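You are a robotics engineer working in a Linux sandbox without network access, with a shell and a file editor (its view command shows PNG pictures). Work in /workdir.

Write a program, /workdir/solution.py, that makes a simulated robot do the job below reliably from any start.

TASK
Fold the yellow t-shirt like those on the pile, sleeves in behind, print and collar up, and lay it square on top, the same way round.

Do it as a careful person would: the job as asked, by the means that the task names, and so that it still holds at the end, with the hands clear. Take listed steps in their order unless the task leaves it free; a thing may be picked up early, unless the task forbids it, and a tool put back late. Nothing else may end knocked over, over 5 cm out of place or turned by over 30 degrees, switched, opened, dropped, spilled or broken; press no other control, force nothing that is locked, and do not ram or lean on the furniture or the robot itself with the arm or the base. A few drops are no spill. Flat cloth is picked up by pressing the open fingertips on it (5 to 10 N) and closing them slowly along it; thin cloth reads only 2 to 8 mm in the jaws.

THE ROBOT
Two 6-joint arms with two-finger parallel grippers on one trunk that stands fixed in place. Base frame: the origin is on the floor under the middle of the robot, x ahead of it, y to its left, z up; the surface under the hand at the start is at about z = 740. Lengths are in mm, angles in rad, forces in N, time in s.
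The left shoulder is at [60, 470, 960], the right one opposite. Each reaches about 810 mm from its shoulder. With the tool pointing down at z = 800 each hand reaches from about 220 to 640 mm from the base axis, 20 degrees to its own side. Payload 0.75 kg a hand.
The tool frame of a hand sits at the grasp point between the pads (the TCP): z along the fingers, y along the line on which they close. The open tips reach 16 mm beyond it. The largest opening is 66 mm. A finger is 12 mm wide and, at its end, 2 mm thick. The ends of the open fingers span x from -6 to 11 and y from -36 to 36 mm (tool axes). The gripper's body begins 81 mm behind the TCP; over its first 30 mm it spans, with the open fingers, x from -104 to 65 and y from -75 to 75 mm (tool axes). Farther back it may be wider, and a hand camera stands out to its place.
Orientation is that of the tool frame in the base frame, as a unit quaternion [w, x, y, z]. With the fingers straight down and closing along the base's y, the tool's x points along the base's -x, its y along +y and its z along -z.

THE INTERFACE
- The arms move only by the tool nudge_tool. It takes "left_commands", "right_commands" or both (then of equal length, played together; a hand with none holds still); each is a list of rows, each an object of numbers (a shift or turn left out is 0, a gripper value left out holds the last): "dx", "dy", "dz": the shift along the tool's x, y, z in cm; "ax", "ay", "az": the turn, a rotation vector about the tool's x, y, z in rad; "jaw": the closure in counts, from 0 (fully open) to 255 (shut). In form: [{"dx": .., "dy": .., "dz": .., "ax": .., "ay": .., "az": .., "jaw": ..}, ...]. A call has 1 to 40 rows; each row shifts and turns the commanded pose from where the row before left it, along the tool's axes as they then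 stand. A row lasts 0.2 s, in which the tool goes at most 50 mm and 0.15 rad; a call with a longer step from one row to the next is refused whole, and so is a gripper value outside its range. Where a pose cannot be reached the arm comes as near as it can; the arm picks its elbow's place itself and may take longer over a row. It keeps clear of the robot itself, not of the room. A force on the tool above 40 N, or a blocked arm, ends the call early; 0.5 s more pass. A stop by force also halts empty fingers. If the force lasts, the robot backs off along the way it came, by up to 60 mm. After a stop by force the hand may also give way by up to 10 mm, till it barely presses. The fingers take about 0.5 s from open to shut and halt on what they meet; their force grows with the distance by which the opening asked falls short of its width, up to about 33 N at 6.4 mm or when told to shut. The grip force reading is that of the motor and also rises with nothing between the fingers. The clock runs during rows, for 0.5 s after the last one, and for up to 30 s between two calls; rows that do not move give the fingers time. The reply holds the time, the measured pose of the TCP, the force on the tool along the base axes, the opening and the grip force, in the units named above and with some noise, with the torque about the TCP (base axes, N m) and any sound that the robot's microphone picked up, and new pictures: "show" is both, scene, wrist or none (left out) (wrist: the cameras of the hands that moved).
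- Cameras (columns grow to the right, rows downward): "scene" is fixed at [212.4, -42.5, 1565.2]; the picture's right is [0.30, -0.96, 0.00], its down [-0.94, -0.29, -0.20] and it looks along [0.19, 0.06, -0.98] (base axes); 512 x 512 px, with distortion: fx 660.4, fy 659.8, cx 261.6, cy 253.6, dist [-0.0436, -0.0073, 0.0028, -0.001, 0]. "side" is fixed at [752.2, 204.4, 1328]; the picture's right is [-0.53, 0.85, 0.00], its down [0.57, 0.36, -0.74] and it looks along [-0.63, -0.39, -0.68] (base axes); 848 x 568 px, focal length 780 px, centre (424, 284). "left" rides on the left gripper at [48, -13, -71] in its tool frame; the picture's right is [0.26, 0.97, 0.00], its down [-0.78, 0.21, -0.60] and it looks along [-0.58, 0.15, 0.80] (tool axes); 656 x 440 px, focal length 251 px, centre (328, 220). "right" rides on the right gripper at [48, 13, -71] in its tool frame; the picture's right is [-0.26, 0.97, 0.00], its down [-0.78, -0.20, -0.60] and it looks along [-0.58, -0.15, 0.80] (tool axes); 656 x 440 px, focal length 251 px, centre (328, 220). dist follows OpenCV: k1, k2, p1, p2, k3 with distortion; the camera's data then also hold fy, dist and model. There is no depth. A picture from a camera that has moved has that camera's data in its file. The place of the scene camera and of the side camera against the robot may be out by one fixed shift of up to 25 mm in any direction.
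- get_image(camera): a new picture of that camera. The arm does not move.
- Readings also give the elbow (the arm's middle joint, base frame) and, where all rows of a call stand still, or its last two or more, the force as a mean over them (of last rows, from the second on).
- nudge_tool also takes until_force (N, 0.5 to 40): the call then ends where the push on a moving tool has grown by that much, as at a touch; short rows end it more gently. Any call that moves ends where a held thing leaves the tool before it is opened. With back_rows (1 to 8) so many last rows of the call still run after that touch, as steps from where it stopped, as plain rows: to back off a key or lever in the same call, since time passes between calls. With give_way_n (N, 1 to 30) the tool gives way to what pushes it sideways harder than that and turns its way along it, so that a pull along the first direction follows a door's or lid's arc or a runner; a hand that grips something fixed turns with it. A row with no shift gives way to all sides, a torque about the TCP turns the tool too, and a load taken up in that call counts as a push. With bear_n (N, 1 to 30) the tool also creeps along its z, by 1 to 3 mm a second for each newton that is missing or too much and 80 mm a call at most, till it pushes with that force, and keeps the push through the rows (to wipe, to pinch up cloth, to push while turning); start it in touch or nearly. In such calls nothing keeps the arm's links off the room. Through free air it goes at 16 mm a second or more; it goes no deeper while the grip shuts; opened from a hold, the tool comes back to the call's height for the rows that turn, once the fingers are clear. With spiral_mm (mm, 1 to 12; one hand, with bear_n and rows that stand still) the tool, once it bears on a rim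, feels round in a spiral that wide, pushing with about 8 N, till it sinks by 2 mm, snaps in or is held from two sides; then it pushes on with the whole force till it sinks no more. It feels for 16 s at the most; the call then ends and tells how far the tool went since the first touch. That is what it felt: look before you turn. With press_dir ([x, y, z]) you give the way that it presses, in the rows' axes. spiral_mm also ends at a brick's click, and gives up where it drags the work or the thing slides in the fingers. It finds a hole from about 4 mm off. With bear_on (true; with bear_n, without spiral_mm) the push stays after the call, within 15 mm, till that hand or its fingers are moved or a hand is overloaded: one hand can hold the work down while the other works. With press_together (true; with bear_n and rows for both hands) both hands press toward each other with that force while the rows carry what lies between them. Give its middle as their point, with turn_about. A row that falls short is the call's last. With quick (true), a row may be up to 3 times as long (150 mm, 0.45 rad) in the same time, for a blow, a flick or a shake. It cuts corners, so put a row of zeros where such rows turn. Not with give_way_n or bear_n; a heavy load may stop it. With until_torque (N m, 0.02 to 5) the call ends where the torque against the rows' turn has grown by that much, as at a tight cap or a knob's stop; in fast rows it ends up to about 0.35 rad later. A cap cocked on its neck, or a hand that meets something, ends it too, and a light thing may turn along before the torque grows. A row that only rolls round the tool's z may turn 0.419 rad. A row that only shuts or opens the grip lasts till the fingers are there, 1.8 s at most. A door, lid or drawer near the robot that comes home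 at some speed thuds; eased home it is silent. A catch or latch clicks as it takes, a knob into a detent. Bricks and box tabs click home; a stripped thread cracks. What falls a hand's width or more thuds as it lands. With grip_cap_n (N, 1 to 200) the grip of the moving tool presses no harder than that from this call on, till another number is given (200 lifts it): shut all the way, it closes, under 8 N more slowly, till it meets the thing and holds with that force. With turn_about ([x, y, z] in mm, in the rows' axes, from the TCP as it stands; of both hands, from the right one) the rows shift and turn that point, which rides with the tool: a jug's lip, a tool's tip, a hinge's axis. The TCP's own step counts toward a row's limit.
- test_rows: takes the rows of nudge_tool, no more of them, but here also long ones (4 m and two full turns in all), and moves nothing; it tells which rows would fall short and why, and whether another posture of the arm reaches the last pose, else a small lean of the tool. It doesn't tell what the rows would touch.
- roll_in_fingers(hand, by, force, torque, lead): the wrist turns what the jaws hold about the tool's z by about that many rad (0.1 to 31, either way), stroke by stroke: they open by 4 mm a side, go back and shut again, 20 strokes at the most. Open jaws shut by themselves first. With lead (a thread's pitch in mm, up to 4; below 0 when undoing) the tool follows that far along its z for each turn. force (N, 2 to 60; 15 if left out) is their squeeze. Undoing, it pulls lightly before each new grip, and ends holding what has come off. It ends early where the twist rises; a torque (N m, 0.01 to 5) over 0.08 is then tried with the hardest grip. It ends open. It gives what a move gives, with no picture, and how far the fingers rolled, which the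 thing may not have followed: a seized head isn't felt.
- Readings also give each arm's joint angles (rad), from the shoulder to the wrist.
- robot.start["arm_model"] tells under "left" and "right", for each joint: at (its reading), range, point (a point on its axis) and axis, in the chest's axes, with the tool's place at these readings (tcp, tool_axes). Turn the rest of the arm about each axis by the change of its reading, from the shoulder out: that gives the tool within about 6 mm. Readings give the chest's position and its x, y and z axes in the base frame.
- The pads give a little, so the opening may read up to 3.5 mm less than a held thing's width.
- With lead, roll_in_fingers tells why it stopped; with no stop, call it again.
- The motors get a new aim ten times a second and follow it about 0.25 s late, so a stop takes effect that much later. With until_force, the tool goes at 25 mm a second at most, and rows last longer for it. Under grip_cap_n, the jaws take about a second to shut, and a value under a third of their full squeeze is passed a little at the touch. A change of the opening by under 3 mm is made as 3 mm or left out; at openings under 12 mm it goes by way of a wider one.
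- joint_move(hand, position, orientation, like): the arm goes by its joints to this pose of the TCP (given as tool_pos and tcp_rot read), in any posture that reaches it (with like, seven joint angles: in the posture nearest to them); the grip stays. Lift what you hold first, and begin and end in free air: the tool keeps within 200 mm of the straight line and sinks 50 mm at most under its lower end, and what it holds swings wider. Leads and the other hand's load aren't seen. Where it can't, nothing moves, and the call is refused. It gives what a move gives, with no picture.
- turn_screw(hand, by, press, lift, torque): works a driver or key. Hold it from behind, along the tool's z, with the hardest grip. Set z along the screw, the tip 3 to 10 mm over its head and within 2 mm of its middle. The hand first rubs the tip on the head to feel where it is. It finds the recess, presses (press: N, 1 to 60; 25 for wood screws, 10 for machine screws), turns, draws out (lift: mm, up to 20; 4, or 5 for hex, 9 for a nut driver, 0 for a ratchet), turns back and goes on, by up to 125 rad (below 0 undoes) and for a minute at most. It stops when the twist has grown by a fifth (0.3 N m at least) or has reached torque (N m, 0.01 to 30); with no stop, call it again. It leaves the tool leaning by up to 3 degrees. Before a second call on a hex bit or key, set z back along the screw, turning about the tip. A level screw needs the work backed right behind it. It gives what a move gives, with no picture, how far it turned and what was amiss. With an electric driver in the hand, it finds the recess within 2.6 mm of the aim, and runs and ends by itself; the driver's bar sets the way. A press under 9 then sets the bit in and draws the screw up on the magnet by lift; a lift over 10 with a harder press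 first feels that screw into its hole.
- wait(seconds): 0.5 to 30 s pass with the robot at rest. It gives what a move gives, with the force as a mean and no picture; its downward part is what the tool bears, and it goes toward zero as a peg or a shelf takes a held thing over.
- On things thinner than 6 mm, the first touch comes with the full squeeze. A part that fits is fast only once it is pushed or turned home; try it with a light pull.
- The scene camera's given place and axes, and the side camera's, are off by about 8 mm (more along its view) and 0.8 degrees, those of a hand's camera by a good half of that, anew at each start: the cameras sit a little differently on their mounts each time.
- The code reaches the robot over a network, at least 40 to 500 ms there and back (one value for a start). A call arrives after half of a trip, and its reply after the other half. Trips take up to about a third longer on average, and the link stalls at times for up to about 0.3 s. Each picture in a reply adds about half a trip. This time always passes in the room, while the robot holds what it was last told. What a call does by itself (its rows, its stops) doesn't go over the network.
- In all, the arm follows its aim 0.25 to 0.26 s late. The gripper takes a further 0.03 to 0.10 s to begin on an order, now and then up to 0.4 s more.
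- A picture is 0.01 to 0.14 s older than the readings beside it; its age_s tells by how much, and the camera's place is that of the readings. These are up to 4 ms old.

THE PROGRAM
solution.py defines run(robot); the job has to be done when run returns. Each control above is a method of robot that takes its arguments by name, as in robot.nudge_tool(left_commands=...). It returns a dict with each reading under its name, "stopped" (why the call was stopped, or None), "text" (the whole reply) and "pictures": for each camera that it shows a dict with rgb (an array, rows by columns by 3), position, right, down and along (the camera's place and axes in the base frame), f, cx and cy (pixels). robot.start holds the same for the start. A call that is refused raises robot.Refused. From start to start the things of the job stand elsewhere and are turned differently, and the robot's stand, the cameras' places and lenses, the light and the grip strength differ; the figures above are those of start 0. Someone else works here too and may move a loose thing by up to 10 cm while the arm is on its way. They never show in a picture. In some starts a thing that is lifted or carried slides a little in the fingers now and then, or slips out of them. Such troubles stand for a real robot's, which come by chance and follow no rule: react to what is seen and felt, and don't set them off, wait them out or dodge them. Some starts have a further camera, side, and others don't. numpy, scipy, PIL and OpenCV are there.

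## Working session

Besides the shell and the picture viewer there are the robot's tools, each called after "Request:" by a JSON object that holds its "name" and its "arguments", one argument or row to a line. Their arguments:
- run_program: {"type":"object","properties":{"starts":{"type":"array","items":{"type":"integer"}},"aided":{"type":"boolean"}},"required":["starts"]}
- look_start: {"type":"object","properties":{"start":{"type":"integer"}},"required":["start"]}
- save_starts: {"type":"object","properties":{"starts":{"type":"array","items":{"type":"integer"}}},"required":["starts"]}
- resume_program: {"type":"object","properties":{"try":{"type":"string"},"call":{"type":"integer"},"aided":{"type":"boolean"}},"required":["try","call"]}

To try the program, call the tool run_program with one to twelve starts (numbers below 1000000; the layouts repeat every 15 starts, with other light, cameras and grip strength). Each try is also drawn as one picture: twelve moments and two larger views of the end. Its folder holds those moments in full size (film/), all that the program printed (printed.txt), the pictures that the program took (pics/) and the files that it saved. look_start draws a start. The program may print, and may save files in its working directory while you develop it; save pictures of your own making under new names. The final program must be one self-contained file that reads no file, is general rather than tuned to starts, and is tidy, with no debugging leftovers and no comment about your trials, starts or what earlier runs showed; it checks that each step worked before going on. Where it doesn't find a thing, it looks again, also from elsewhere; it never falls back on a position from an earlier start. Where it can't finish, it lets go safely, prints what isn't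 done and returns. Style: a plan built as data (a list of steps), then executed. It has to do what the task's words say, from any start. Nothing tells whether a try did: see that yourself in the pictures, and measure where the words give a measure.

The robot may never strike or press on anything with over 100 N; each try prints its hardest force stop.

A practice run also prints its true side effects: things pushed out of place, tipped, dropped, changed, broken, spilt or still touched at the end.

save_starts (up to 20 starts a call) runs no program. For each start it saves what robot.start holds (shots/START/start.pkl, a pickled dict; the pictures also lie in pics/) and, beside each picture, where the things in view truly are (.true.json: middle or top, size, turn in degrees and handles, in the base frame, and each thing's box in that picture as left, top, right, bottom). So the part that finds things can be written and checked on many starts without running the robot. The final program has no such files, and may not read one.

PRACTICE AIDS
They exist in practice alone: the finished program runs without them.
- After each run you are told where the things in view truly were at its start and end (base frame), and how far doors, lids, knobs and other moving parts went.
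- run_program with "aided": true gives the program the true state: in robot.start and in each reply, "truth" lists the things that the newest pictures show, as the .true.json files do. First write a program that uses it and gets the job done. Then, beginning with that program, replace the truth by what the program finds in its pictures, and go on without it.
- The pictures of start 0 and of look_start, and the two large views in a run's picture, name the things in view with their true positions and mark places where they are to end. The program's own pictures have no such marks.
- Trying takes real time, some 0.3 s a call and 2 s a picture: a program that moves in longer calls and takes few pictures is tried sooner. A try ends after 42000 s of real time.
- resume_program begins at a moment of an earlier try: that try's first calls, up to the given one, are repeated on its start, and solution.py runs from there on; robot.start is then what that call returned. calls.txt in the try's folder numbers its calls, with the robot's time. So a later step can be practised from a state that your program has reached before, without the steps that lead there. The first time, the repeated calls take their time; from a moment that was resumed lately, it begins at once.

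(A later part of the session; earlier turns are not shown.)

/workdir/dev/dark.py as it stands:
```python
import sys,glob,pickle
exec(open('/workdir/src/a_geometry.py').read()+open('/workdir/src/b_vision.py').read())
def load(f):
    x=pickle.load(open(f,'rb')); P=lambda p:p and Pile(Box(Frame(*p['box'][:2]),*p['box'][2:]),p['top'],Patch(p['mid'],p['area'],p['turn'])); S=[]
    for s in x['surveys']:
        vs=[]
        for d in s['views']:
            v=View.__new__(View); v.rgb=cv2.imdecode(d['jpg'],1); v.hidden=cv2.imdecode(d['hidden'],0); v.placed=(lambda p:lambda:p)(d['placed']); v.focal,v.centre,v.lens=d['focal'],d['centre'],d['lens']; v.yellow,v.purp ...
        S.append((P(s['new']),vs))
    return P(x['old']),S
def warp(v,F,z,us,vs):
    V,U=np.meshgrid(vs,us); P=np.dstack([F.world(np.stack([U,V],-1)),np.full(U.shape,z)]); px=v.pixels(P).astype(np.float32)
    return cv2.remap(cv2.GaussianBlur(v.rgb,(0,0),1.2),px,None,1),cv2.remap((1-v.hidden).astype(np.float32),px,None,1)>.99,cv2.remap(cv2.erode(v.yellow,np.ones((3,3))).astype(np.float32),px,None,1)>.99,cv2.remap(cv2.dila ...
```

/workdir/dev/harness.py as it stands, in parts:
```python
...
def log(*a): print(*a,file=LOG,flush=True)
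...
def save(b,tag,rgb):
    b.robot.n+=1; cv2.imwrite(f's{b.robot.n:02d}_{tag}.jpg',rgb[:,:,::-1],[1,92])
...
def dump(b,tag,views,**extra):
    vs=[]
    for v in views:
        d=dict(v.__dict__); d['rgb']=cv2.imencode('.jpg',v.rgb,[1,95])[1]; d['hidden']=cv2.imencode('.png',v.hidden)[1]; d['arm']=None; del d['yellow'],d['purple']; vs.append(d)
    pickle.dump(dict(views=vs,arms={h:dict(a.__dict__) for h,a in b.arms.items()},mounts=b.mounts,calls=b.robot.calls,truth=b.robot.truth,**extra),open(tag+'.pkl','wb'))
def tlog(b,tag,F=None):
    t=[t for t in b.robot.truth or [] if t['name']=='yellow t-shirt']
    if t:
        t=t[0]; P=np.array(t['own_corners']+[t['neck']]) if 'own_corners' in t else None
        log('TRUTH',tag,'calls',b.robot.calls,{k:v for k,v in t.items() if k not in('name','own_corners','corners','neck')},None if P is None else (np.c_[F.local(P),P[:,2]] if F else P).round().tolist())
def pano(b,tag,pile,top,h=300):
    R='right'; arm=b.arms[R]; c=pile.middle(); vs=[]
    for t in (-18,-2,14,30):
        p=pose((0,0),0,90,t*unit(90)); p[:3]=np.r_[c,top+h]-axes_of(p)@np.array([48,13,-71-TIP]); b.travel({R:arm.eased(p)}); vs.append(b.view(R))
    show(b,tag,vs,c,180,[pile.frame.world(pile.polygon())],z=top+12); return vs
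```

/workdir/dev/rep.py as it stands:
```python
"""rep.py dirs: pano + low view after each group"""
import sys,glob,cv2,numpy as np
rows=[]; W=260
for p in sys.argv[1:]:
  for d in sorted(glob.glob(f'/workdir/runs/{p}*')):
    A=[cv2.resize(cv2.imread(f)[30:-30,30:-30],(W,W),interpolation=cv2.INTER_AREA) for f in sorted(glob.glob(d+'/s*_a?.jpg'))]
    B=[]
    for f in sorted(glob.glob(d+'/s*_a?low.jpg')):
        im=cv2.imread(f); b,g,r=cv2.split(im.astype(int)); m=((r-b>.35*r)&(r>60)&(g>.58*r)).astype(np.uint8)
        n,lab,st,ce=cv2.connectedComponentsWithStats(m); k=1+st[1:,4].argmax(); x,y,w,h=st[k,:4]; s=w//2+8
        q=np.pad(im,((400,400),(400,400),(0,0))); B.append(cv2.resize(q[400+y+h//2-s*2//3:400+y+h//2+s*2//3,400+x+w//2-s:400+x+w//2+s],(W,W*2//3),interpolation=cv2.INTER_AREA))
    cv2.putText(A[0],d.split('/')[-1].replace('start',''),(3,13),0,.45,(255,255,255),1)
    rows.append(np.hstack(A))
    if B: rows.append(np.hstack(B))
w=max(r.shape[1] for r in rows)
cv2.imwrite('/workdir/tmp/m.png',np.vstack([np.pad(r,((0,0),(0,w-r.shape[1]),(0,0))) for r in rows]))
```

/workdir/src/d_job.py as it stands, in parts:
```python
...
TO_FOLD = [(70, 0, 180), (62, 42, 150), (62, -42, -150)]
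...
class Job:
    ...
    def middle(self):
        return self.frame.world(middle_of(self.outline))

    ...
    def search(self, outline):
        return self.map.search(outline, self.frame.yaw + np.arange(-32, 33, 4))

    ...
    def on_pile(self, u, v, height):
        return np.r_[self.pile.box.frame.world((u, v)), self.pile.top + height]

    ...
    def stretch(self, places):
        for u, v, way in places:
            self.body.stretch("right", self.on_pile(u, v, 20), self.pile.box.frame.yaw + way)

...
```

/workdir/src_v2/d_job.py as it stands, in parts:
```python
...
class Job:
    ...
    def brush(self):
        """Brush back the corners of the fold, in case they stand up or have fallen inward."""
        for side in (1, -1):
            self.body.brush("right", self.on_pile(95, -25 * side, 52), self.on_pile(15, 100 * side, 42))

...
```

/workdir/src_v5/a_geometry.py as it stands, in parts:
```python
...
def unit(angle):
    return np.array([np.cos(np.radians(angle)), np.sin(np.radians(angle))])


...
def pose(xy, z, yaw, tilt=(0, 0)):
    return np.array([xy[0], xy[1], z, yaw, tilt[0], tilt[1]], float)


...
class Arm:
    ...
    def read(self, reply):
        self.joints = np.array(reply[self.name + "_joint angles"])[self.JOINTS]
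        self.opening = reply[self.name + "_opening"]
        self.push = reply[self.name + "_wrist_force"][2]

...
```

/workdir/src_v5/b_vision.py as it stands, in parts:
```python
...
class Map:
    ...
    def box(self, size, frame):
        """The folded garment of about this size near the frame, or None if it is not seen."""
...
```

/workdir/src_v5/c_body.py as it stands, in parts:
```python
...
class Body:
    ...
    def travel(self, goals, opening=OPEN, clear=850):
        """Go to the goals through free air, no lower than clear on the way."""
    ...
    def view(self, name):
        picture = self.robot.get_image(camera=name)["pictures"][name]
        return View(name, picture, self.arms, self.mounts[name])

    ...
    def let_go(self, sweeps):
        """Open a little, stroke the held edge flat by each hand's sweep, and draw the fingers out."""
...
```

View /workdir/tmp/m.png

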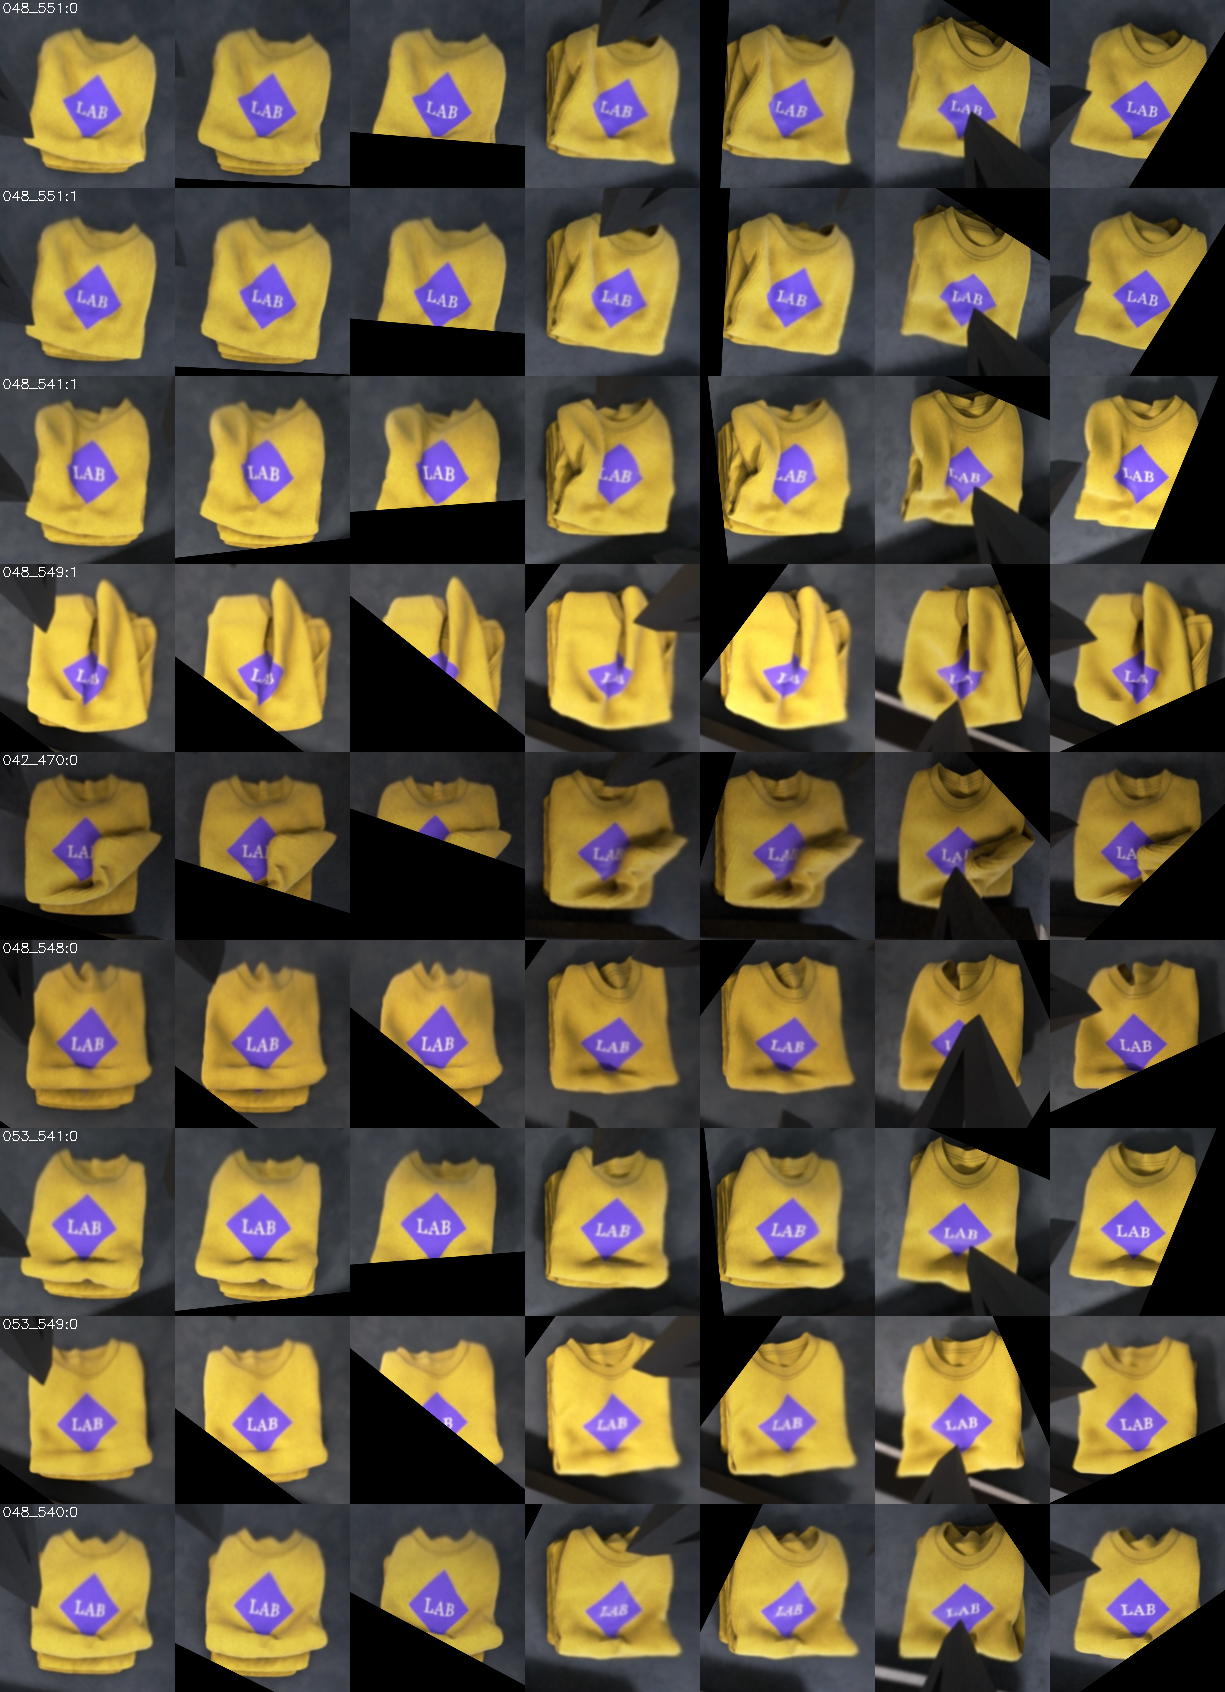

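```bash
cd /workdir && cat > tmp/t.py <<'EOF'
exec(open('/workdir/dev/dark.py').read())
R=[]
for f in sorted(glob.glob('tmp/w/*.pkl')):
    old,S=load(f)
    for k,(new,vs) in enumerate(S):
        F=old.box.frame; z=new.top if new else old.top+30
        us,vv=np.arange(60,171,2.),np.arange(-76,77,2.); V,U=np.meshgrid(vv,us); out=[]
        for side in (1,-1):
            G=[];D=[]
            for v in vs:
                rgb,ok,y,p=warp(v,F,z,us,vv); L=np.log(cv2.GaussianBlur(rgb[...,0].astype(np.float32),(0,0),1)+5)
                g=np.hypot(*np.gradient(L))*50  # % per mm
                m=cv2.erode((ok&~p).astype(np.uint8),np.ones((3,3)))>0; m&=(side*V>10)&(side*V<62)&(U>75)&(U<150)
                if m.sum()>200: G.append(np.percentile(g[m],90)); D.append(np.ptp(np.percentile(L[m],[3,80])))
            G=np.sort(G); D=np.sort(D); out.append((G[-1],G[-2],np.median(G),D[-1],D[-2],np.median(D)))
        R.append((f[6:-4],k,new.patch.area/old.patch.area if new else 0,z-old.top,*out))
pickle.dump(R,open('tmp/R.pkl','wb'))
for sel,name in ((0,'laid'),(1,'after')):
    rows=[(r[0],r[1],'LR'[s],r[2],r[3],*r[4+s]) for r in R for s in (0,1) if min(r[1],1)==sel]; rows.sort(key=lambda r:-r[6])
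    print(name,len(rows),np.percentile([r[6] for r in rows],[25,50,75]).round(2))
    for r in rows[:22]: print('%s:%d%s print %.2f rise %d  grad %.1f %.1f %.1f  dark %.2f %.2f %.2f'%r)
EOF
python3 tmp/t.py
```

```text
Traceback (most recent call last):
  File "/workdir/tmp/t.py", line 15, in <module>
    G=np.sort(G); D=np.sort(D); out.append((G[-1],G[-2],np.median(G),D[-1],D[-2],np.median(D)))
                                            ~^^^^
IndexError: index -1 is out of bounds for axis 0 with size 0
```

```bash
cd /workdir && sed -i 's/G=np.sort(G); D=np.sort(D);/G=np.sort(G if len(G)>1 else [9,9]); D=np.sort(D if len(D)>1 else [9,9]);/' tmp/t.py && python3 tmp/t.py
```

```text
laid 168 [0.52 0.77 1.16]
044_519:0R print 0.25 rise 36  grad 15.2 10.9 5.2  dark 1.58 1.06 0.52
041_455:0R print 0.59 rise 36  grad 11.3 10.4 8.0  dark 1.06 0.94 0.89
042_470:0R print 0.75 rise 39  grad 10.3 9.7 7.9  dark 1.36 1.24 1.16
045_526:0R print 0.79 rise 36  grad 11.0 9.4 1.9  dark 0.99 0.90 0.23
048_541:0L print 0.51 rise 42  grad 10.9 9.3 2.1  dark 1.34 1.28 0.42
042_468:0R print 0.46 rise 36  grad 8.9 7.7 3.4  dark 0.92 0.85 0.42
045_530:0L print 0.73 rise 33  grad 7.8 6.6 5.5  dark 0.92 0.90 0.81
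045_526:0L print 0.79 rise 36  grad 7.7 6.5 6.5  dark 1.10 0.61 0.61
044_519:0L print 0.25 rise 36  grad 7.3 6.3 3.6  dark 0.83 0.74 0.53
053_548:0R print 0.62 rise 36  grad 5.5 4.6 2.3  dark 0.60 0.47 0.35
048_541:0R print 0.51 rise 42  grad 3.9 3.8 3.2  dark 0.51 0.50 0.36
048_549:0R print 0.66 rise 36  grad 3.7 3.6 3.5  dark 0.41 0.38 0.31
043_482:0L print 0.97 rise 33  grad 6.1 3.0 2.5  dark 0.76 0.67 0.64
045_535:0L print 0.91 rise 36  grad 3.0 2.9 2.4  dark 0.36 0.36 0.34
041_464:0R print 0.91 rise 33  grad 2.8 2.7 2.5  dark 0.39 0.39 0.30
053_551:0R print 0.97 rise 36  grad 3.4 2.4 1.9  dark 0.28 0.27 0.19
045_530:0R print 0.73 rise 33  grad 2.6 2.4 2.2  dark 0.35 0.34 0.23
053_548:0L print 0.62 rise 36  grad 3.2 2.3 2.1  dark 0.39 0.36 0.34
044_492:0R print 0.97 rise 45  grad 2.2 2.2 2.1  dark 0.30 0.30 0.26
048_549:0L print 0.66 rise 36  grad 2.9 2.2 1.5  dark 0.43 0.37 0.32
043_486:0L print 0.88 rise 33  grad 2.1 2.1 2.1  dark 0.34 0.27 0.24
048_551:0L print 0.93 rise 33  grad 2.9 2.1 1.4  dark 0.45 0.31 0.24
after 180 [0.52 0.66 1.15]
053_541:1R print 0.94 rise 39  grad 9.0 9.0 9.0  dark 9.00 9.00 9.00
048_549:3L print 0.82 rise 36  grad 8.2 8.2 6.0  dark 0.89 0.87 0.79
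044_519:2L print 0.83 rise 30  grad 6.2 6.1 6.0  dark 0.63 0.53 0.51
042_468:1R print 0.95 rise 30  grad 6.1 5.9 3.9  dark 0.58 0.54 0.35
048_549:2L print 0.81 rise 36  grad 5.7 5.5 5.0  dark 0.62 0.61 0.60
048_541:1L print 0.86 rise 36  grad 6.3 5.4 1.9  dark 0.88 0.75 0.31
044_519:3L print 0.79 rise 30  grad 4.2 3.9 3.8  dark 0.49 0.48 0.48
048_549:2R print 0.81 rise 36  grad 7.2 3.7 3.1  dark 0.59 0.32 0.30
048_549:3R print 0.82 rise 36  grad 6.7 3.6 3.1  dark 0.57 0.33 0.29
044_519:2R print 0.83 rise 30  grad 4.5 3.5 1.9  dark 0.41 0.34 0.24
048_549:1R print 0.64 rise 33  grad 3.5 3.5 3.3  dark 0.39 0.39 0.36
044_519:1L print 0.66 rise 24  grad 4.0 3.3 2.6  dark 0.48 0.32 0.25
044_519:3R print 0.79 rise 30  grad 4.3 2.9 1.9  dark 0.44 0.32 0.25
045_535:1L print 0.98 rise 27  grad 3.0 2.9 2.6  dark 0.36 0.36 0.35
041_464:1R print 0.94 rise 30  grad 2.8 2.7 2.5  dark 0.37 0.28 0.28
053_548:1L print 0.82 rise 30  grad 3.1 2.6 2.3  dark 0.41 0.33 0.31
045_530:1L print 0.98 rise 27  grad 2.9 2.6 2.6  dark 0.45 0.42 0.40
044_518:1R print 1.00 rise 33  grad 2.6 2.4 2.4  dark 0.25 0.22 0.22
053_549:1R print 0.88 rise 36  grad 2.3 2.1 1.7  dark 0.24 0.20 0.16
048_551:1L print 0.92 rise 30  grad 3.1 2.0 1.4  dark 0.47 0.35 0.23
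053_548:2L print 0.79 rise 27  grad 2.0 2.0 1.7  dark 0.29 0.26 0.17
053_548:3L print 0.73 rise 27  grad 2.0 2.0 1.9  dark 0.24 0.24 0.21
```

```bash
cd /workdir && sed -n 250,266p runs/048_start549/calls.txt | cut -c1-150; python3 - <<'EOF'
import pickle
R=pickle.load(open('/workdir/tmp/R.pkl','rb'))
rows=[(r[0],r[1],'LR'[s],r[2],r[3],*r[4+s]) for r in R for s in (0,1) if r[1]==1]; rows.sort(key=lambda r:-r[6])
for r in rows[12:32]: print('%s:%d%s print %.2f rise %d  grad %.1f %.1f %.1f  dark %.2f %.2f %.2f'%r)
EOF
cat > tmp/t2.py <<'EOF'
exec(open('/workdir/dev/dark.py').read())
R=pickle.load(open('/workdir/tmp/R.pkl','rb'))
rows=[(r[0],r[1],'LR'[s],r[4+s][1]) for r in R for s in (0,1) if r[1]==1]; rows.sort(key=lambda r:-r[3]); ims=[]
for nm,k,s,g in rows[1:25]:
    old,S=load(f'tmp/w/{nm}.pkl'); new,vs=S[k]
    for i in (0,3):
        r=warp(vs[i],old.box.frame,old.top+30,np.arange(250,-30,-1.8),np.arange(125,-125,-1.8))[0][:,:,::-1].copy(); cv2.putText(r,f'{nm}{s} {g:.1f}',(2,12),0,.4,(255,255,255),1); ims.append(r)
cv2.imwrite('tmp/m.png',np.vstack([np.hstack(ims[k:k+12]) for k in range(0,48,12)]))
EOF
python3 tmp/t2.py
```

```text
250 422.6 s nudge_tool
251 425.5 s nudge_tool
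252 426.6 s nudge_tool
253 427.1 s get_image
254 428.6 s nudge_tool
255 429.8 s nudge_tool
256 431.6 s nudge_tool
257 433.4 s nudge_tool
258 435.3 s nudge_tool
259 437.0 s nudge_tool
260 438.8 s nudge_tool
261 439.9 s nudge_tool
262 441.6 s nudge_tool
263 443.4 s nudge_tool
264 448.1 s nudge_tool
265 448.5 s get_image
266 450.8 s nudge_tool
048_547:1R print 1.00 rise 27  grad 2.3 1.9 1.0  dark 0.29 0.22 0.16
053_541:1L print 0.94 rise 39  grad 2.2 1.9 1.9  dark 0.16 0.16 0.15
045_528:1R print 0.98 rise 24  grad 1.9 1.8 1.6  dark 0.25 0.25 0.22
053_547:1L print 1.00 rise 27  grad 2.0 1.7 1.2  dark 0.32 0.30 0.14
044_509:1R print 0.94 rise 30  grad 1.7 1.6 1.5  dark 0.20 0.19 0.19
053_535:1R print 0.96 rise 33  grad 1.6 1.6 1.5  dark 0.21 0.20 0.20
044_494:1R print 0.99 rise 27  grad 2.6 1.6 0.8  dark 0.33 0.15 0.12
053_549:1L print 0.88 rise 36  grad 1.6 1.5 1.4  dark 0.16 0.15 0.15
041_453:1R print 1.00 rise 27  grad 1.6 1.5 1.4  dark 0.33 0.29 0.28
041_450:1L print 0.98 rise 27  grad 1.6 1.5 1.4  dark 0.28 0.27 0.27
042_471:1L print 0.93 rise 30  grad 1.5 1.5 1.0  dark 0.23 0.21 0.11
043_491:1L print 0.93 rise 30  grad 1.8 1.4 1.0  dark 0.29 0.23 0.13
048_548:1L print 1.01 rise 33  grad 1.7 1.4 1.0  dark 0.23 0.17 0.16
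043_486:1L print 0.98 rise 30  grad 1.5 1.4 1.2  dark 0.41 0.25 0.23
043_486:1R print 0.98 rise 30  grad 1.6 1.3 1.1  dark 0.33 0.30 0.24
044_507:1L print 1.01 rise 30  grad 1.7 1.2 1.1  dark 0.30 0.29 0.27
048_551:1R print 0.92 rise 30  grad 2.0 1.2 0.8  dark 0.26 0.12 0.08
043_483:1L print 0.98 rise 33  grad 1.3 1.2 1.2  dark 0.27 0.25 0.24
045_529:1R print 0.99 rise 27  grad 1.8 1.2 0.5  dark 0.19 0.17 0.06
042_473:1L print 1.01 rise 33  grad 1.3 1.2 1.1  dark 0.25 0.23 0.22
```

View /workdir/tmp/m.png

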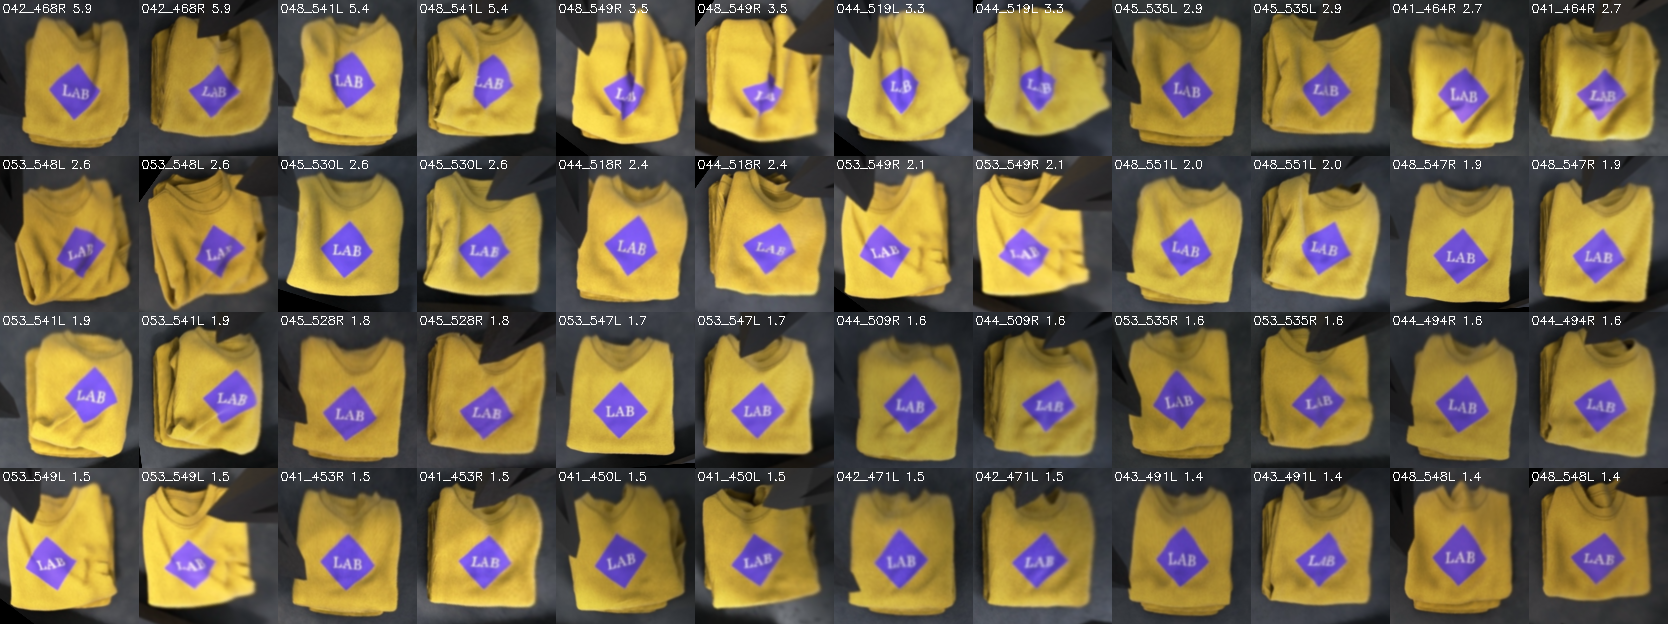

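```bash
cd /workdir && cp src_v5/d_job.py src/d_job.py && cat > dev/x7.py <<'EOF'
def shot(j,tag):
    box,top,old=j.pile; b=j.body
    pano(b,tag,box,top); tlog(b,tag,box.frame)
def both(j,a,c,order=(1,-1)):
    for s in order: j.body.brush('right',j.on_pile(a[0],a[1]*s,a[2]),j.on_pile(c[0],c[1]*s,c[2]))
def fold(j): j.stretch(TO_FOLD)
def st(j,*a): j.stretch(a)
def peek(j,tag='p'):
    b=j.body; box=j.pile.box; save(b,tag+'right',b.view('right').rgb)
    b.travel({'left':pose((500,max(box.middle()[1]+330,-50)),960,-95,40*unit(-95))}); save(b,tag+'left',b.view('left').rgb[::-1,::-1])
def letgo(j): j.body.let_go({'right':-35*unit(j.pile.box.frame.yaw)})
def go(j):
    log('top',j.pile.top)
    for k,ops in enumerate(V['seq']):
        for op,*a in ops: globals()[op](j,*a)
        shot(j,f'a{k}')
    print([int(l.split("top_z': ")[1][:3]) for l in open('log.txt') if "top_z" in l])
EOF
python3 dev/mku.py '048_start549' dev/x7.py "dict(seq=[[('peek',),('letgo',)],[('both',(95,-25,52),(15,100,42))],[('both',(165,0,48),(165,115,38))],[('both',(135,0,43),(135,115,33))],[('both',(105,0,37),(105,115,29))],[('fold',)]])"
```

```text
048_start549 resume at 377 after lay 277
```

Request:
{"name": "resume_program", "arguments": {
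  "try": "runs/048_start549",
  "call": 261,
  "aided": true
}}

```text
start 549: the program ran to its end; ended at 703 s after 135 calls; force stops 0; side effects: none; picture: runs/054_start549/film.png
truly, at the start (base frame, mm): yellow t-shirt middle [429.0, 23.0, 742.0], its own corners (two of the hem, then the upper outer ends) [[181.0, -117.0, 742.0], [217.0, 214.0, 742.0], [569.0, 261.0, 742.0], [515.0, -240.0, 743.0]], the middle of its top edge [631.0, 1.0, 742.0], 100% lying open; folded yellow t-shirt middle [339.0, -400.0, 792.0], turned -69.0 degrees; folded yellow t-shirt middle [350.0, -401.0, 771.0], turned -68.0 degrees; folded yellow t-shirt middle [342.0, -396.0, 750.0], turned -70.0 degrees
truly, at the end (base frame, mm): yellow t-shirt middle [334.0, -378.0, 817.0], its own corners (two of the hem, then the upper outer ends) [[399.0, -338.0, 808.0], [437.0, -480.0, 786.0], [365.0, -330.0, 826.0], [388.0, -409.0, 808.0]], the middle of its top edge [418.0, -343.0, 805.0], 28% lying open; folded yellow t-shirt middle [339.0, -400.0, 792.0], turned -69.0 degrees; folded yellow t-shirt middle [350.0, -401.0, 771.0], turned -68.0 degrees; folded yellow t-shirt middle [342.0, -396.0, 750.0], turned -70.0 degrees
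[848, 848, 847, 851, 854, 855]
```

```bash
cd /workdir; python3 dev/rep.py 054; python3 - <<'EOF'
import cv2,glob,numpy as np
m=cv2.imread('/workdir/tmp/m.png'); p=np.hstack([cv2.imread(f) for f in sorted(glob.glob('/workdir/runs/054*/s*_p*.jpg'))]); p=cv2.resize(p,(m.shape[1],int(p.shape[0]*m.shape[1]/p.shape[1])))
cv2.imwrite('/workdir/tmp/m.png',np.vstack([m,p]))
EOF
grep TRUTH runs/054*/log.txt | cut -c1-250
```

```text
TRUTH a0 calls 13 {'centre': [341.0, -399.0, 818.0], 'top_z': 848.0, 'lies_open': 0.27} [[183.0, 27.0, 809.0], [175.0, -104.0, 788.0], [154.0, 41.0, 832.0], [145.0, -39.0, 813.0], [184.0, -2.0, 804.0]]
TRUTH a1 calls 37 {'centre': [341.0, -400.0, 818.0], 'top_z': 848.0, 'lies_open': 0.27} [[183.0, 27.0, 809.0], [175.0, -105.0, 788.0], [154.0, 41.0, 832.0], [145.0, -39.0, 813.0], [184.0, -2.0, 804.0]]
TRUTH a2 calls 61 {'centre': [341.0, -398.0, 817.0], 'top_z': 847.0, 'lies_open': 0.28} [[183.0, 28.0, 809.0], [176.0, -106.0, 787.0], [154.0, 43.0, 830.0], [146.0, -39.0, 812.0], [197.0, 1.0, 804.0]]
TRUTH a3 calls 85 {'centre': [339.0, -392.0, 818.0], 'top_z': 851.0, 'lies_open': 0.28} [[183.0, 28.0, 808.0], [175.0, -105.0, 785.0], [155.0, 45.0, 828.0], [147.0, -37.0, 810.0], [201.0, 9.0, 804.0]]
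TRUTH a4 calls 109 {'centre': [333.0, -377.0, 817.0], 'top_z': 854.0, 'lies_open': 0.28} [[185.0, 34.0, 807.0], [167.0, -111.0, 786.0], [155.0, 55.0, 826.0], [146.0, -27.0, 808.0], [200.0, 23.0, 806.0]]
TRUTH a5 calls 135 {'centre': [334.0, -378.0, 817.0], 'top_z': 855.0, 'lies_open': 0.28} [[184.0, 35.0, 808.0], [166.0, -111.0, 786.0], [155.0, 55.0, 826.0], [147.0, -27.0, 808.0], [200.0, 23.0, 805.0]]
```

View /workdir/tmp/m.png

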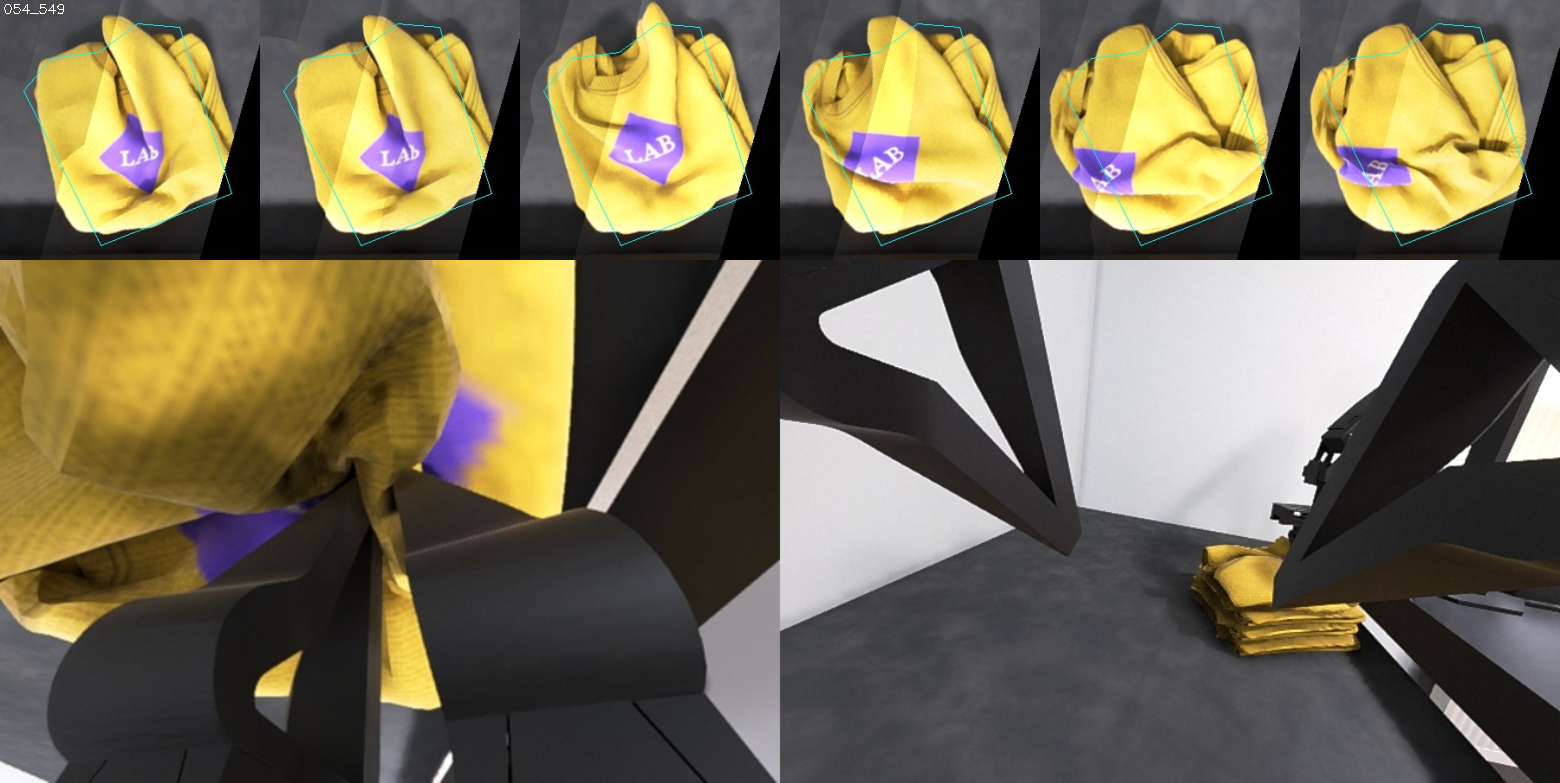

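```bash
cd /workdir && python3 - <<'EOF'
import glob,re,numpy as np
np.set_printoptions(precision=0,suppress=True,linewidth=200)
print('run      foldA  slid  foldB(near,far)  back   half(u,v,z near | far)     F2(v near, far)  open')
for d in sorted(glob.glob('runs/04[12]_*')+glob.glob('runs/053_*')):
    T={}
    for l in open(d+'/log.txt'):
        if l.startswith('TRUTH ') and '} [[' in l: T[l.split()[1]]=np.array(eval(l[l.index('} [[')+2:]))
    L=open(d+'/log.txt').read(); o=re.findall(r' o([\d.]+)',L[L.rindex('STEP end'):]); 
    g=lambda t,i:T[t][i][1] if t in T else np.nan
    print(d[5:].replace('start',''),'%4.0f %4.0f | %4.0f %4.0f | %4.0f %4.0f |'%(g('foldA',1),g('slid',1),g('foldB',1),g('foldB',0),g('back',1),g('back',0)),T['half'][1],T['half'][0],'| %4.0f %4.0f'%(g('end',1),g('end',0)),[x for x in o if float(x)<15][1:2])
EOF
grep -n "def arc" -A10 src/d_job.py | head -3; cat dev/near.py | head -20
```

```text
run      foldA  slid  foldB(near,far)  back   half(u,v,z near | far)     F2(v near, far)  open
041_450    4    9 |   17  -28 |   17  -31 | [201.  33. 746.] [212. -27. 749.] | -100   69 ['5.1']
041_451    1    3 |   17   -5 |    1  -17 | [182.  44. 745.] [204. -18. 745.] |  -31   29 ['8.2']
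041_453   17   21 |   25  -15 |   19  -24 | [193.  43. 747.] [205. -27. 744.] |  -54   31 ['6.7']
041_454   12   17 |   23  -15 |   17  -20 | [204.  37. 750.] [217. -47. 745.] |  -56   71 ['8.1']
041_455    5    8 |   22  -19 |   14  -19 | [186.  35. 755.] [205.  -5. 744.] |  -93   32 ['8.2']
041_456    5   16 |   21  -18 |   20  -21 | [195.  30. 745.] [211. -18. 745.] |  -33   23 ['6.9']
041_457   10   12 |   18  -13 |   10  -21 | [189.  41. 747.] [206. -17. 745.] |  -29   53 ['6.7']
041_458   -1    8 |   13  -15 |    4  -14 | [168.  59. 751.] [211. -18. 744.] |  -65   28 ['6.4']
041_459    3   10 |   18  -11 |    9  -26 | [177.  58. 749.] [188. -15. 744.] |  -57   69 ['7.3']
041_462    5    8 |   18  -16 |    7  -23 | [155.  77. 754.] [213. -13. 744.] |  -82   43 ['7.2']
041_463   -2    5 |   16  -13 |   15  -13 | [192.  36. 744.] [212.  -6. 744.] |  -21   38 ['8.5']
041_464    3   10 |   17  -12 |   18  -14 | [194.  51. 752.] [209. -23. 746.] |  -93   85 ['6.0']
042_465   -0   10 |   16  -28 |   15  -28 | [209.  25. 744.] [214. -27. 745.] |  -43   49 ['7.5']
042_466    5    7 |   18  -17 |    8  -26 | [192.  15. 743.] [205. -35. 747.] |  -22   53 ['6.5']
042_467    5   14 |   20  -10 |   17  -13 | [189.  66. 749.] [209.  -1. 743.] |  -50   51 ['7.8']
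042_468    5   14 |   23   -9 |   58  -19 | [193.  43. 746.] [207. -52. 746.] |  -87   37 ['7.1']
042_469    3    6 |   16   -6 |    1  -11 | [153.  73. 750.] [191. -46. 747.] |  -50   45 ['6.1']
042_470   -9   10 |   22  -12 |   43  -22 | [160.  46. 750.] [206. -19. 744.] |  -53   38 ['5.1']
042_471    7   15 |   20  -14 |   17  -16 | [165.  82. 752.] [199.  -1. 744.] |  -61   27 ['6.6']
042_473    2    7 |   15  -15 |   11  -20 | [177.  45. 748.] [205.  -9. 745.] |  -29   43 ['6.4']
042_474    8   13 |   15  -19 |   11  -26 | [187.  18. 743.] [212. -25. 743.] |  -34   48 ['7.1']
042_475    0    6 |   15  -16 |   15  -19 | [187.  42. 749.] [198.  -4. 746.] |  -18   41 ['7.1']
042_476   10   23 |   25  -15 |   19  -23 | [182.  58. 760.] [197. -40. 746.] |  -73   54 ['7.2']
042_479    2    8 |   17   -9 |   18   -8 | [152.  78. 751.] [211. -23. 744.] |  -41   27 ['8.0']
053_492   13   19 |   21  -15 |   19  -15 | [184.  38. 747.] [199.  -9. 743.] |  -18   43 ['6.6']
053_530   12   28 |   29  -21 |   26  -26 | [202.  29. 745.] [207. -26. 748.] |  -59   70 ['7.7']
053_535    9   11 |   17  -22 |   21  -17 | [199.  20. 744.] [217. -23. 744.] |  -29   47 ['8.4']
053_537   11   19 |   18   -6 |   11   -8 | [172.  72. 751.] [198.   3. 744.] |  -73   30 ['7.2']
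053_540    5    7 |   15  -13 |   14  -13 | [205.  38. 745.] [215. -20. 746.] |  -35   42 ['8.6']
053_541    6    5 |   19   -8 |    2  -21 | [177.  33. 748.] [200. -22. 744.] |  -53   19 ['7.0']
053_544   14   18 |   21  -12 |   18  -17 | [204.  17. 744.] [205. -22. 746.] |  -37   52 ['8.1']
053_547   19   29 |   31  -17 |   26  -23 | [176.  71. 756.] [214. -25. 746.] |  -45   30 ['9.2']
053_548   12   16 |   21  -23 |   22  -26 | [193.  70. 751.] [212. -20. 745.] |  -88   38 ['5.2']
053_549   18   27 |   32  -16 |   25  -22 | [200.  23. 744.] [209. -28. 743.] |  -57   56 ['7.9']
053_551   21   23 |   29  -10 |   15  -20 | [156.  90. 762.] [205. -19. 743.] |  -43   29 ['8.6']
053_553    9   22 |   24  -17 |   23  -14 | [181.  58. 748.] [206.  -1. 744.] |  -42   45 ['7.6']
23:def arc(start, reach, rise, twist):
24-    """The path of an edge that is folded over to the place that lies reach from its start."""
25-    path, span, across = [], np.linalg.norm(reach), heading(reach)

def run(robot):
    b=Body(robot); arm=b.arms['right']
    for ang,yaw in [(0,90),(0,70),(25,90),(-20,110)]:
        for tilt in (0,8,16,24):
            b.travel({'right':pose(arm.shoulder[:2]+260*unit(ang),900,yaw)})
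            path=[pose(arm.shoulder[:2]+r*unit(ang),812,yaw,tilt*unit(yaw+90)) for r in range(250,95,-5)]
            rows,_=b.rows('right',path,[None]*len(path))
            t=robot.test_rows(right_commands=rows)['text']
            print(ang,yaw,tilt,t[:170].replace('\n',' '))
```

```bash
cd /workdir && python3 - <<'EOF'
import glob,re,pickle,numpy as np
np.set_printoptions(precision=1,suppress=True,linewidth=200)
R={(r[0],r[1]):r for r in pickle.load(open('tmp/R.pkl','rb'))}; X=[]
print('run  hemgrip(l,r)  closed lifted | bite side | box | end near,far | grad L R | hang s')
for d in sorted(glob.glob('runs/04[12]_*')+glob.glob('runs/053_*')):
    L=open(d+'/log.txt').read(); nm=d[5:].replace('start',''); T={}
    for l in L.split('\n'):
        if l.startswith('TRUTH ') and '} [[' in l: T[l.split()[1]]=np.array(eval(l[l.index('} [[')+2:]))
    H=L[L.rindex('STEP half'):L.rindex('STEP pile2')].split('\n'); k=max(i for i,l in enumerate(H) if '>pinch l' in l); hem=[float(x) for x in re.findall(r' o([\d.]+)',H[k+1])]
    E=[l for l in L[L.rindex('STEP end'):].split('\n') if l.startswith('#')]; k=max(i for i,l in enumerate(E) if '>pinch r' in l); o=[float(re.findall(r' o([\d.]+)',E[i])[0]) for i in (k,k+3)]
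    P=np.array(re.search(r'r \[(.*?)\]',E[k])[1].split(),float); t=[int(re.search(r't=(\d+)',l)[1]) for l in E[k:] if 'follow' in l]
    c=[l for l in L.split('\n') if l.startswith('CHECK half')][-1]; n=list(map(float,re.findall(r'-?\d+\.?\d*',c.replace('float64',''))))
    a=np.radians(n[2]); dlt=P[:2]-n[:2]; u=dlt@[np.cos(a),np.sin(a)]+n[3]/2; v=dlt@[-np.sin(a),np.cos(a)]
    r=R[nm,0]; row=[np.mean(hem),*o,u,v,*n[3:6],T['end'][1][1],T['end'][0][1],r[4][1],r[5][1],t[-1]-t[0],P[2]]; X.append(row)
    if r[4][1]>2 or r[5][1]>2 or row[8]<-80: print(nm,np.array(row))
X=np.array(X); print(X.mean(0),X.std(0),sep='\n'); N='hem closed lifted bite side len wid flare near far gL gR hang z'.split(); Y=X.copy(); Y[:,10:12]=np.log(Y[:,10:12]); C=np.corrcoef(Y.T)
for i in (2,8,9,10,11): print(N[i],{N[j]:round(float(C[i,j]),2) for j in range(len(N)) if j!=i and abs(C[i,j])>.25})
EOF
```

```text
run  hemgrip(l,r)  closed lifted | bite side | box | end near,far | grad L R | hang s
041_450 [   3.3    5.3    5.1   53.1    6.2  231.3  194.9   20.6 -100.    69.     1.2    0.8  133.   750.1]
041_455 [  2.9   8.2   7.8  46.8   1.9 225.2 190.    4.3 -93.   32.    0.4  10.4 148.  745.1]
041_462 [  3.    8.1   7.2  48.4   0.7 222.7 188.5  20.  -82.   43.    0.5   1.3 116.  745. ]
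041_464 [  3.6   7.3   5.3  48.6   1.3 222.  188.6  14.5 -93.   85.    1.6   2.7 123.  745.5]Traceback (most recent call last):
  File "<stdin>", line 9, in <module>
ValueError: max() iterable argument is empty
```

```bash
cd /workdir && python3 - <<'EOF'
import glob,re,pickle,numpy as np
np.set_printoptions(precision=1,suppress=True,linewidth=200)
R={(r[0],r[1]):r for r in pickle.load(open('tmp/R.pkl','rb'))}; X=[]
N='hem closed lifted bite side len wid flare near far gL gR hang z'.split(); print(N)
for d in sorted(glob.glob('runs/04[12]_*')+glob.glob('runs/053_*')):
    L=open(d+'/log.txt').read(); nm=d[5:].replace('start',''); T={}
    for l in L.split('\n'):
        if l.startswith('TRUTH ') and '} [[' in l: T[l.split()[1]]=np.array(eval(l[l.index('} [[')+2:]))
    H=L[L.rindex('STEP half'):L.rindex('STEP pile2')].split('\n'); k=max(i for i,l in enumerate(H) if 'pinch l' in l); hem=[float(x) for x in re.findall(r' o([\d.]+)',H[k+1])]
    E=[l for l in L[L.rindex('STEP end'):L.rindex('STEP mid')].split('\n') if l.startswith('#')]; ks=[i for i,l in enumerate(E) if re.search('(>pinch|pinch>.*) r',l) and float(re.findall(r' o([\d.]+)',l)[0])<15]; k=ks[-1]; o=[float(re.findall(r' o([\d.]+)',E[i])[0]) for i in (k,k+3)]
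    P=np.array(re.search(r' r \[(.*?)\]',E[k])[1].split(),float); t=[int(re.search(r't=(\d+)',l)[1]) for l in E[k:] if 'follow' in l]
    c=[l for l in L.split('\n') if l.startswith('CHECK half')][-1]; n=list(map(float,re.findall(r'-?\d+\.?\d*',c.replace('float64',''))))
    a=np.radians(n[2]); dlt=P[:2]-n[:2]; u=dlt@[np.cos(a),np.sin(a)]+n[3]/2; v=dlt@[-np.sin(a),np.cos(a)]
    r=R[nm,0]; row=[np.mean(hem),*o,u,v,*n[3:6],T['end'][1][1],T['end'][0][1],r[4][1],r[5][1],t[-1]-t[0],P[2]]; X.append(row)
    if r[4][1]>2 or r[5][1]>2 or row[8]<-80: print(nm,np.array(row))
X=np.array(X); print(X.mean(0),X.std(0),sep='\n'); Y=X.copy(); Y[:,10:12]=np.log(Y[:,10:12]); C=np.corrcoef(Y.T)
for i in (2,8,9,10,11): print(N[i],{N[j]:round(float(C[i,j]),2) for j in range(len(N)) if j!=i and abs(C[i,j])>.25})
EOF
```

```text
['hem', 'closed', 'lifted', 'bite', 'side', 'len', 'wid', 'flare', 'near', 'far', 'gL', 'gR', 'hang', 'z']
041_450 [   3.3    5.3    5.1   53.1    6.2  231.3  194.9   20.6 -100.    69.     1.2    0.8   24.   750.1]
041_455 [  2.9   8.2   7.8  46.8   1.9 225.2 190.    4.3 -93.   32.    0.4  10.4  28.  745.1]
041_462 [  3.    8.1   7.2  48.4   0.7 222.7 188.5  20.  -82.   43.    0.5   1.3  22.  745. ]
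041_464 [  3.6   7.3   5.3  48.6   1.3 222.  188.6  14.5 -93.   85.    1.6   2.7  28.  745.5]Traceback (most recent call last):
  File "<stdin>", line 9, in <module>
ValueError: max() iterable argument is empty
```

```bash
cd /workdir && grep -A9 "STEP half" runs/042_start465/log.txt | cut -c1-120 | tail -3; cat > tmp/t3.py <<'EOF'
import glob,re,pickle,numpy as np
np.set_printoptions(precision=1,suppress=True,linewidth=200)
R={(r[0],r[1]):r for r in pickle.load(open('tmp/R.pkl','rb'))}; X=[]
N='hem closed lifted bite side len wid flare near far gL gR hang z'.split(); print(N)
op=lambda l:[float(x) for x in re.findall(r' o([\d.]+)',l)]
for d in sorted(glob.glob('runs/04[12]_*')+glob.glob('runs/053_*')):
    L=open(d+'/log.txt').read(); nm=d[5:].replace('start',''); T={}
    for l in L.split('\n'):
        if l.startswith('TRUTH ') and '} [[' in l: T[l.split()[1]]=np.array(eval(l[l.index('} [[')+2:]))
    H=[l for l in L[L.rindex('STEP half'):L.rindex('STEP pile2')].split('\n') if l.startswith('#') and 'follow' in l]; hem=op(H[0])
    E=[l for l in L[L.rindex('STEP end'):L.rindex('STEP mid')].split('\n') if l.startswith('#')]; k=min(i for i,l in enumerate(E) if 'follow' in l)-1; o=[op(E[i])[0] for i in (k,k+3)]
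    P=np.array(re.search(r' r \[(.*?)\]',E[k])[1].split(),float); t=[int(re.search(r't=(\d+)',l)[1]) for l in E[k:] if 'follow' in l]
    c=[l for l in L.split('\n') if l.startswith('CHECK half')][-1]; n=list(map(float,re.findall(r'-?\d+\.?\d*',c.replace('float64',''))))
    a=np.radians(n[2]); dlt=P[:2]-n[:2]; u=dlt@[np.cos(a),np.sin(a)]+n[3]/2; v=dlt@[-np.sin(a),np.cos(a)]
    r=R[nm,0]; row=[np.mean(hem),*o,u,v,*n[3:6],T['end'][1][1],T['end'][0][1],r[4][1],r[5][1],t[-1]-t[0],P[2]]; X.append(row)
    if r[4][1]>2 or r[5][1]>2 or row[8]<-80: print(nm,np.array(row))
X=np.array(X); print(X.mean(0),X.std(0),sep='\n'); Y=X.copy(); Y[:,10:12]=np.log(Y[:,10:12]); C=np.corrcoef(Y.T)
for i in (2,8,9,10,11): print(N[i],{N[j]:round(float(C[i,j]),2) for j in range(len(N)) if j!=i and abs(C[i,j])>.25})
EOF
python3 tmp/t3.py
```

```text
#204 t=317 w=7786 grab>pinch>g l [305.4  76.6 746.1 -94.5   6.5 -25.7] e[  2.2 -12.9   7. ] Fz8.2 o3.5 | r [288.7 -50.8 
#205 t=319 w=7816 follow>move>g l [251.4  89.2 869.9 -95.   -1.9 -26. ] e[ 3.1 -8.6 -1.2] Fz-1.9 o3.5 | r [233.7 -62.5 8
#206 t=320 w=7833 follow>move>g l [237.6  86.4 884.3 -94.7  -1.7 -25.8] e[ 2.3 -7.1 -3. ] Fz-2.1 o3.5 | r [218.6 -62.1 8
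['hem', 'closed', 'lifted', 'bite', 'side', 'len', 'wid', 'flare', 'near', 'far', 'gL', 'gR', 'hang', 'z']
041_450 [   3.3    5.3    5.1   53.1    6.2  231.3  194.9   20.6 -100.    69.     1.2    0.8   24.   750.1]
041_455 [  2.9   8.2   7.8  46.8   1.9 225.2 190.    4.3 -93.   32.    0.4  10.4  28.  745.1]
041_462 [  3.    8.1   7.2  48.4   0.7 222.7 188.5  20.  -82.   43.    0.5   1.3  22.  745. ]
041_464 [  3.6   7.3   5.3  48.6   1.3 222.  188.6  14.5 -93.   85.    1.6   2.7  28.  745.5]
042_468 [  3.6   7.3   7.   44.6   1.9 223.5 187.6  15.7 -87.   37.    0.7   7.7  24.  748.1]
042_470 [  2.4   5.1   5.1  45.8   3.8 233.8 201.8  -7.1 -53.   38.    1.    9.7  26.  744.2]
053_548 [  3.1   6.2   5.2  50.    1.6 227.9 189.7  21.5 -88.   38.    2.3   4.6  36.  746.3]
053_551 [  3.2   8.8   8.5  47.1  -0.3 222.3 186.   13.4 -43.   29.    0.4   2.4  24.  746.7]
[  3.2   7.5   7.1  48.7   1.9 224.5 187.6   9.8 -51.5  44.    0.8   1.6  26.3 746.7]
[ 0.5  0.9  1.   2.6  1.5  4.1  4.1  8.4 22.5 15.   0.4  2.5  3.3  1.5]
lifted {'hem': 0.34, 'closed': 0.91, 'len': -0.67, 'flare': -0.28, 'near': 0.38, 'gL': -0.45, 'gR': -0.32, 'hang': -0.38}
near {'closed': 0.26, 'lifted': 0.38, 'wid': -0.34, 'flare': -0.27, 'gL': -0.33, 'gR': -0.53}
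far {'hem': 0.31, 'z': 0.27}
gL {'closed': -0.41, 'lifted': -0.45, 'wid': 0.35, 'flare': 0.27, 'near': -0.33, 'gR': 0.34}
gR {'closed': -0.32, 'lifted': -0.32, 'bite': -0.27, 'len': 0.28, 'wid': 0.38, 'near': -0.53, 'gL': 0.34}
```

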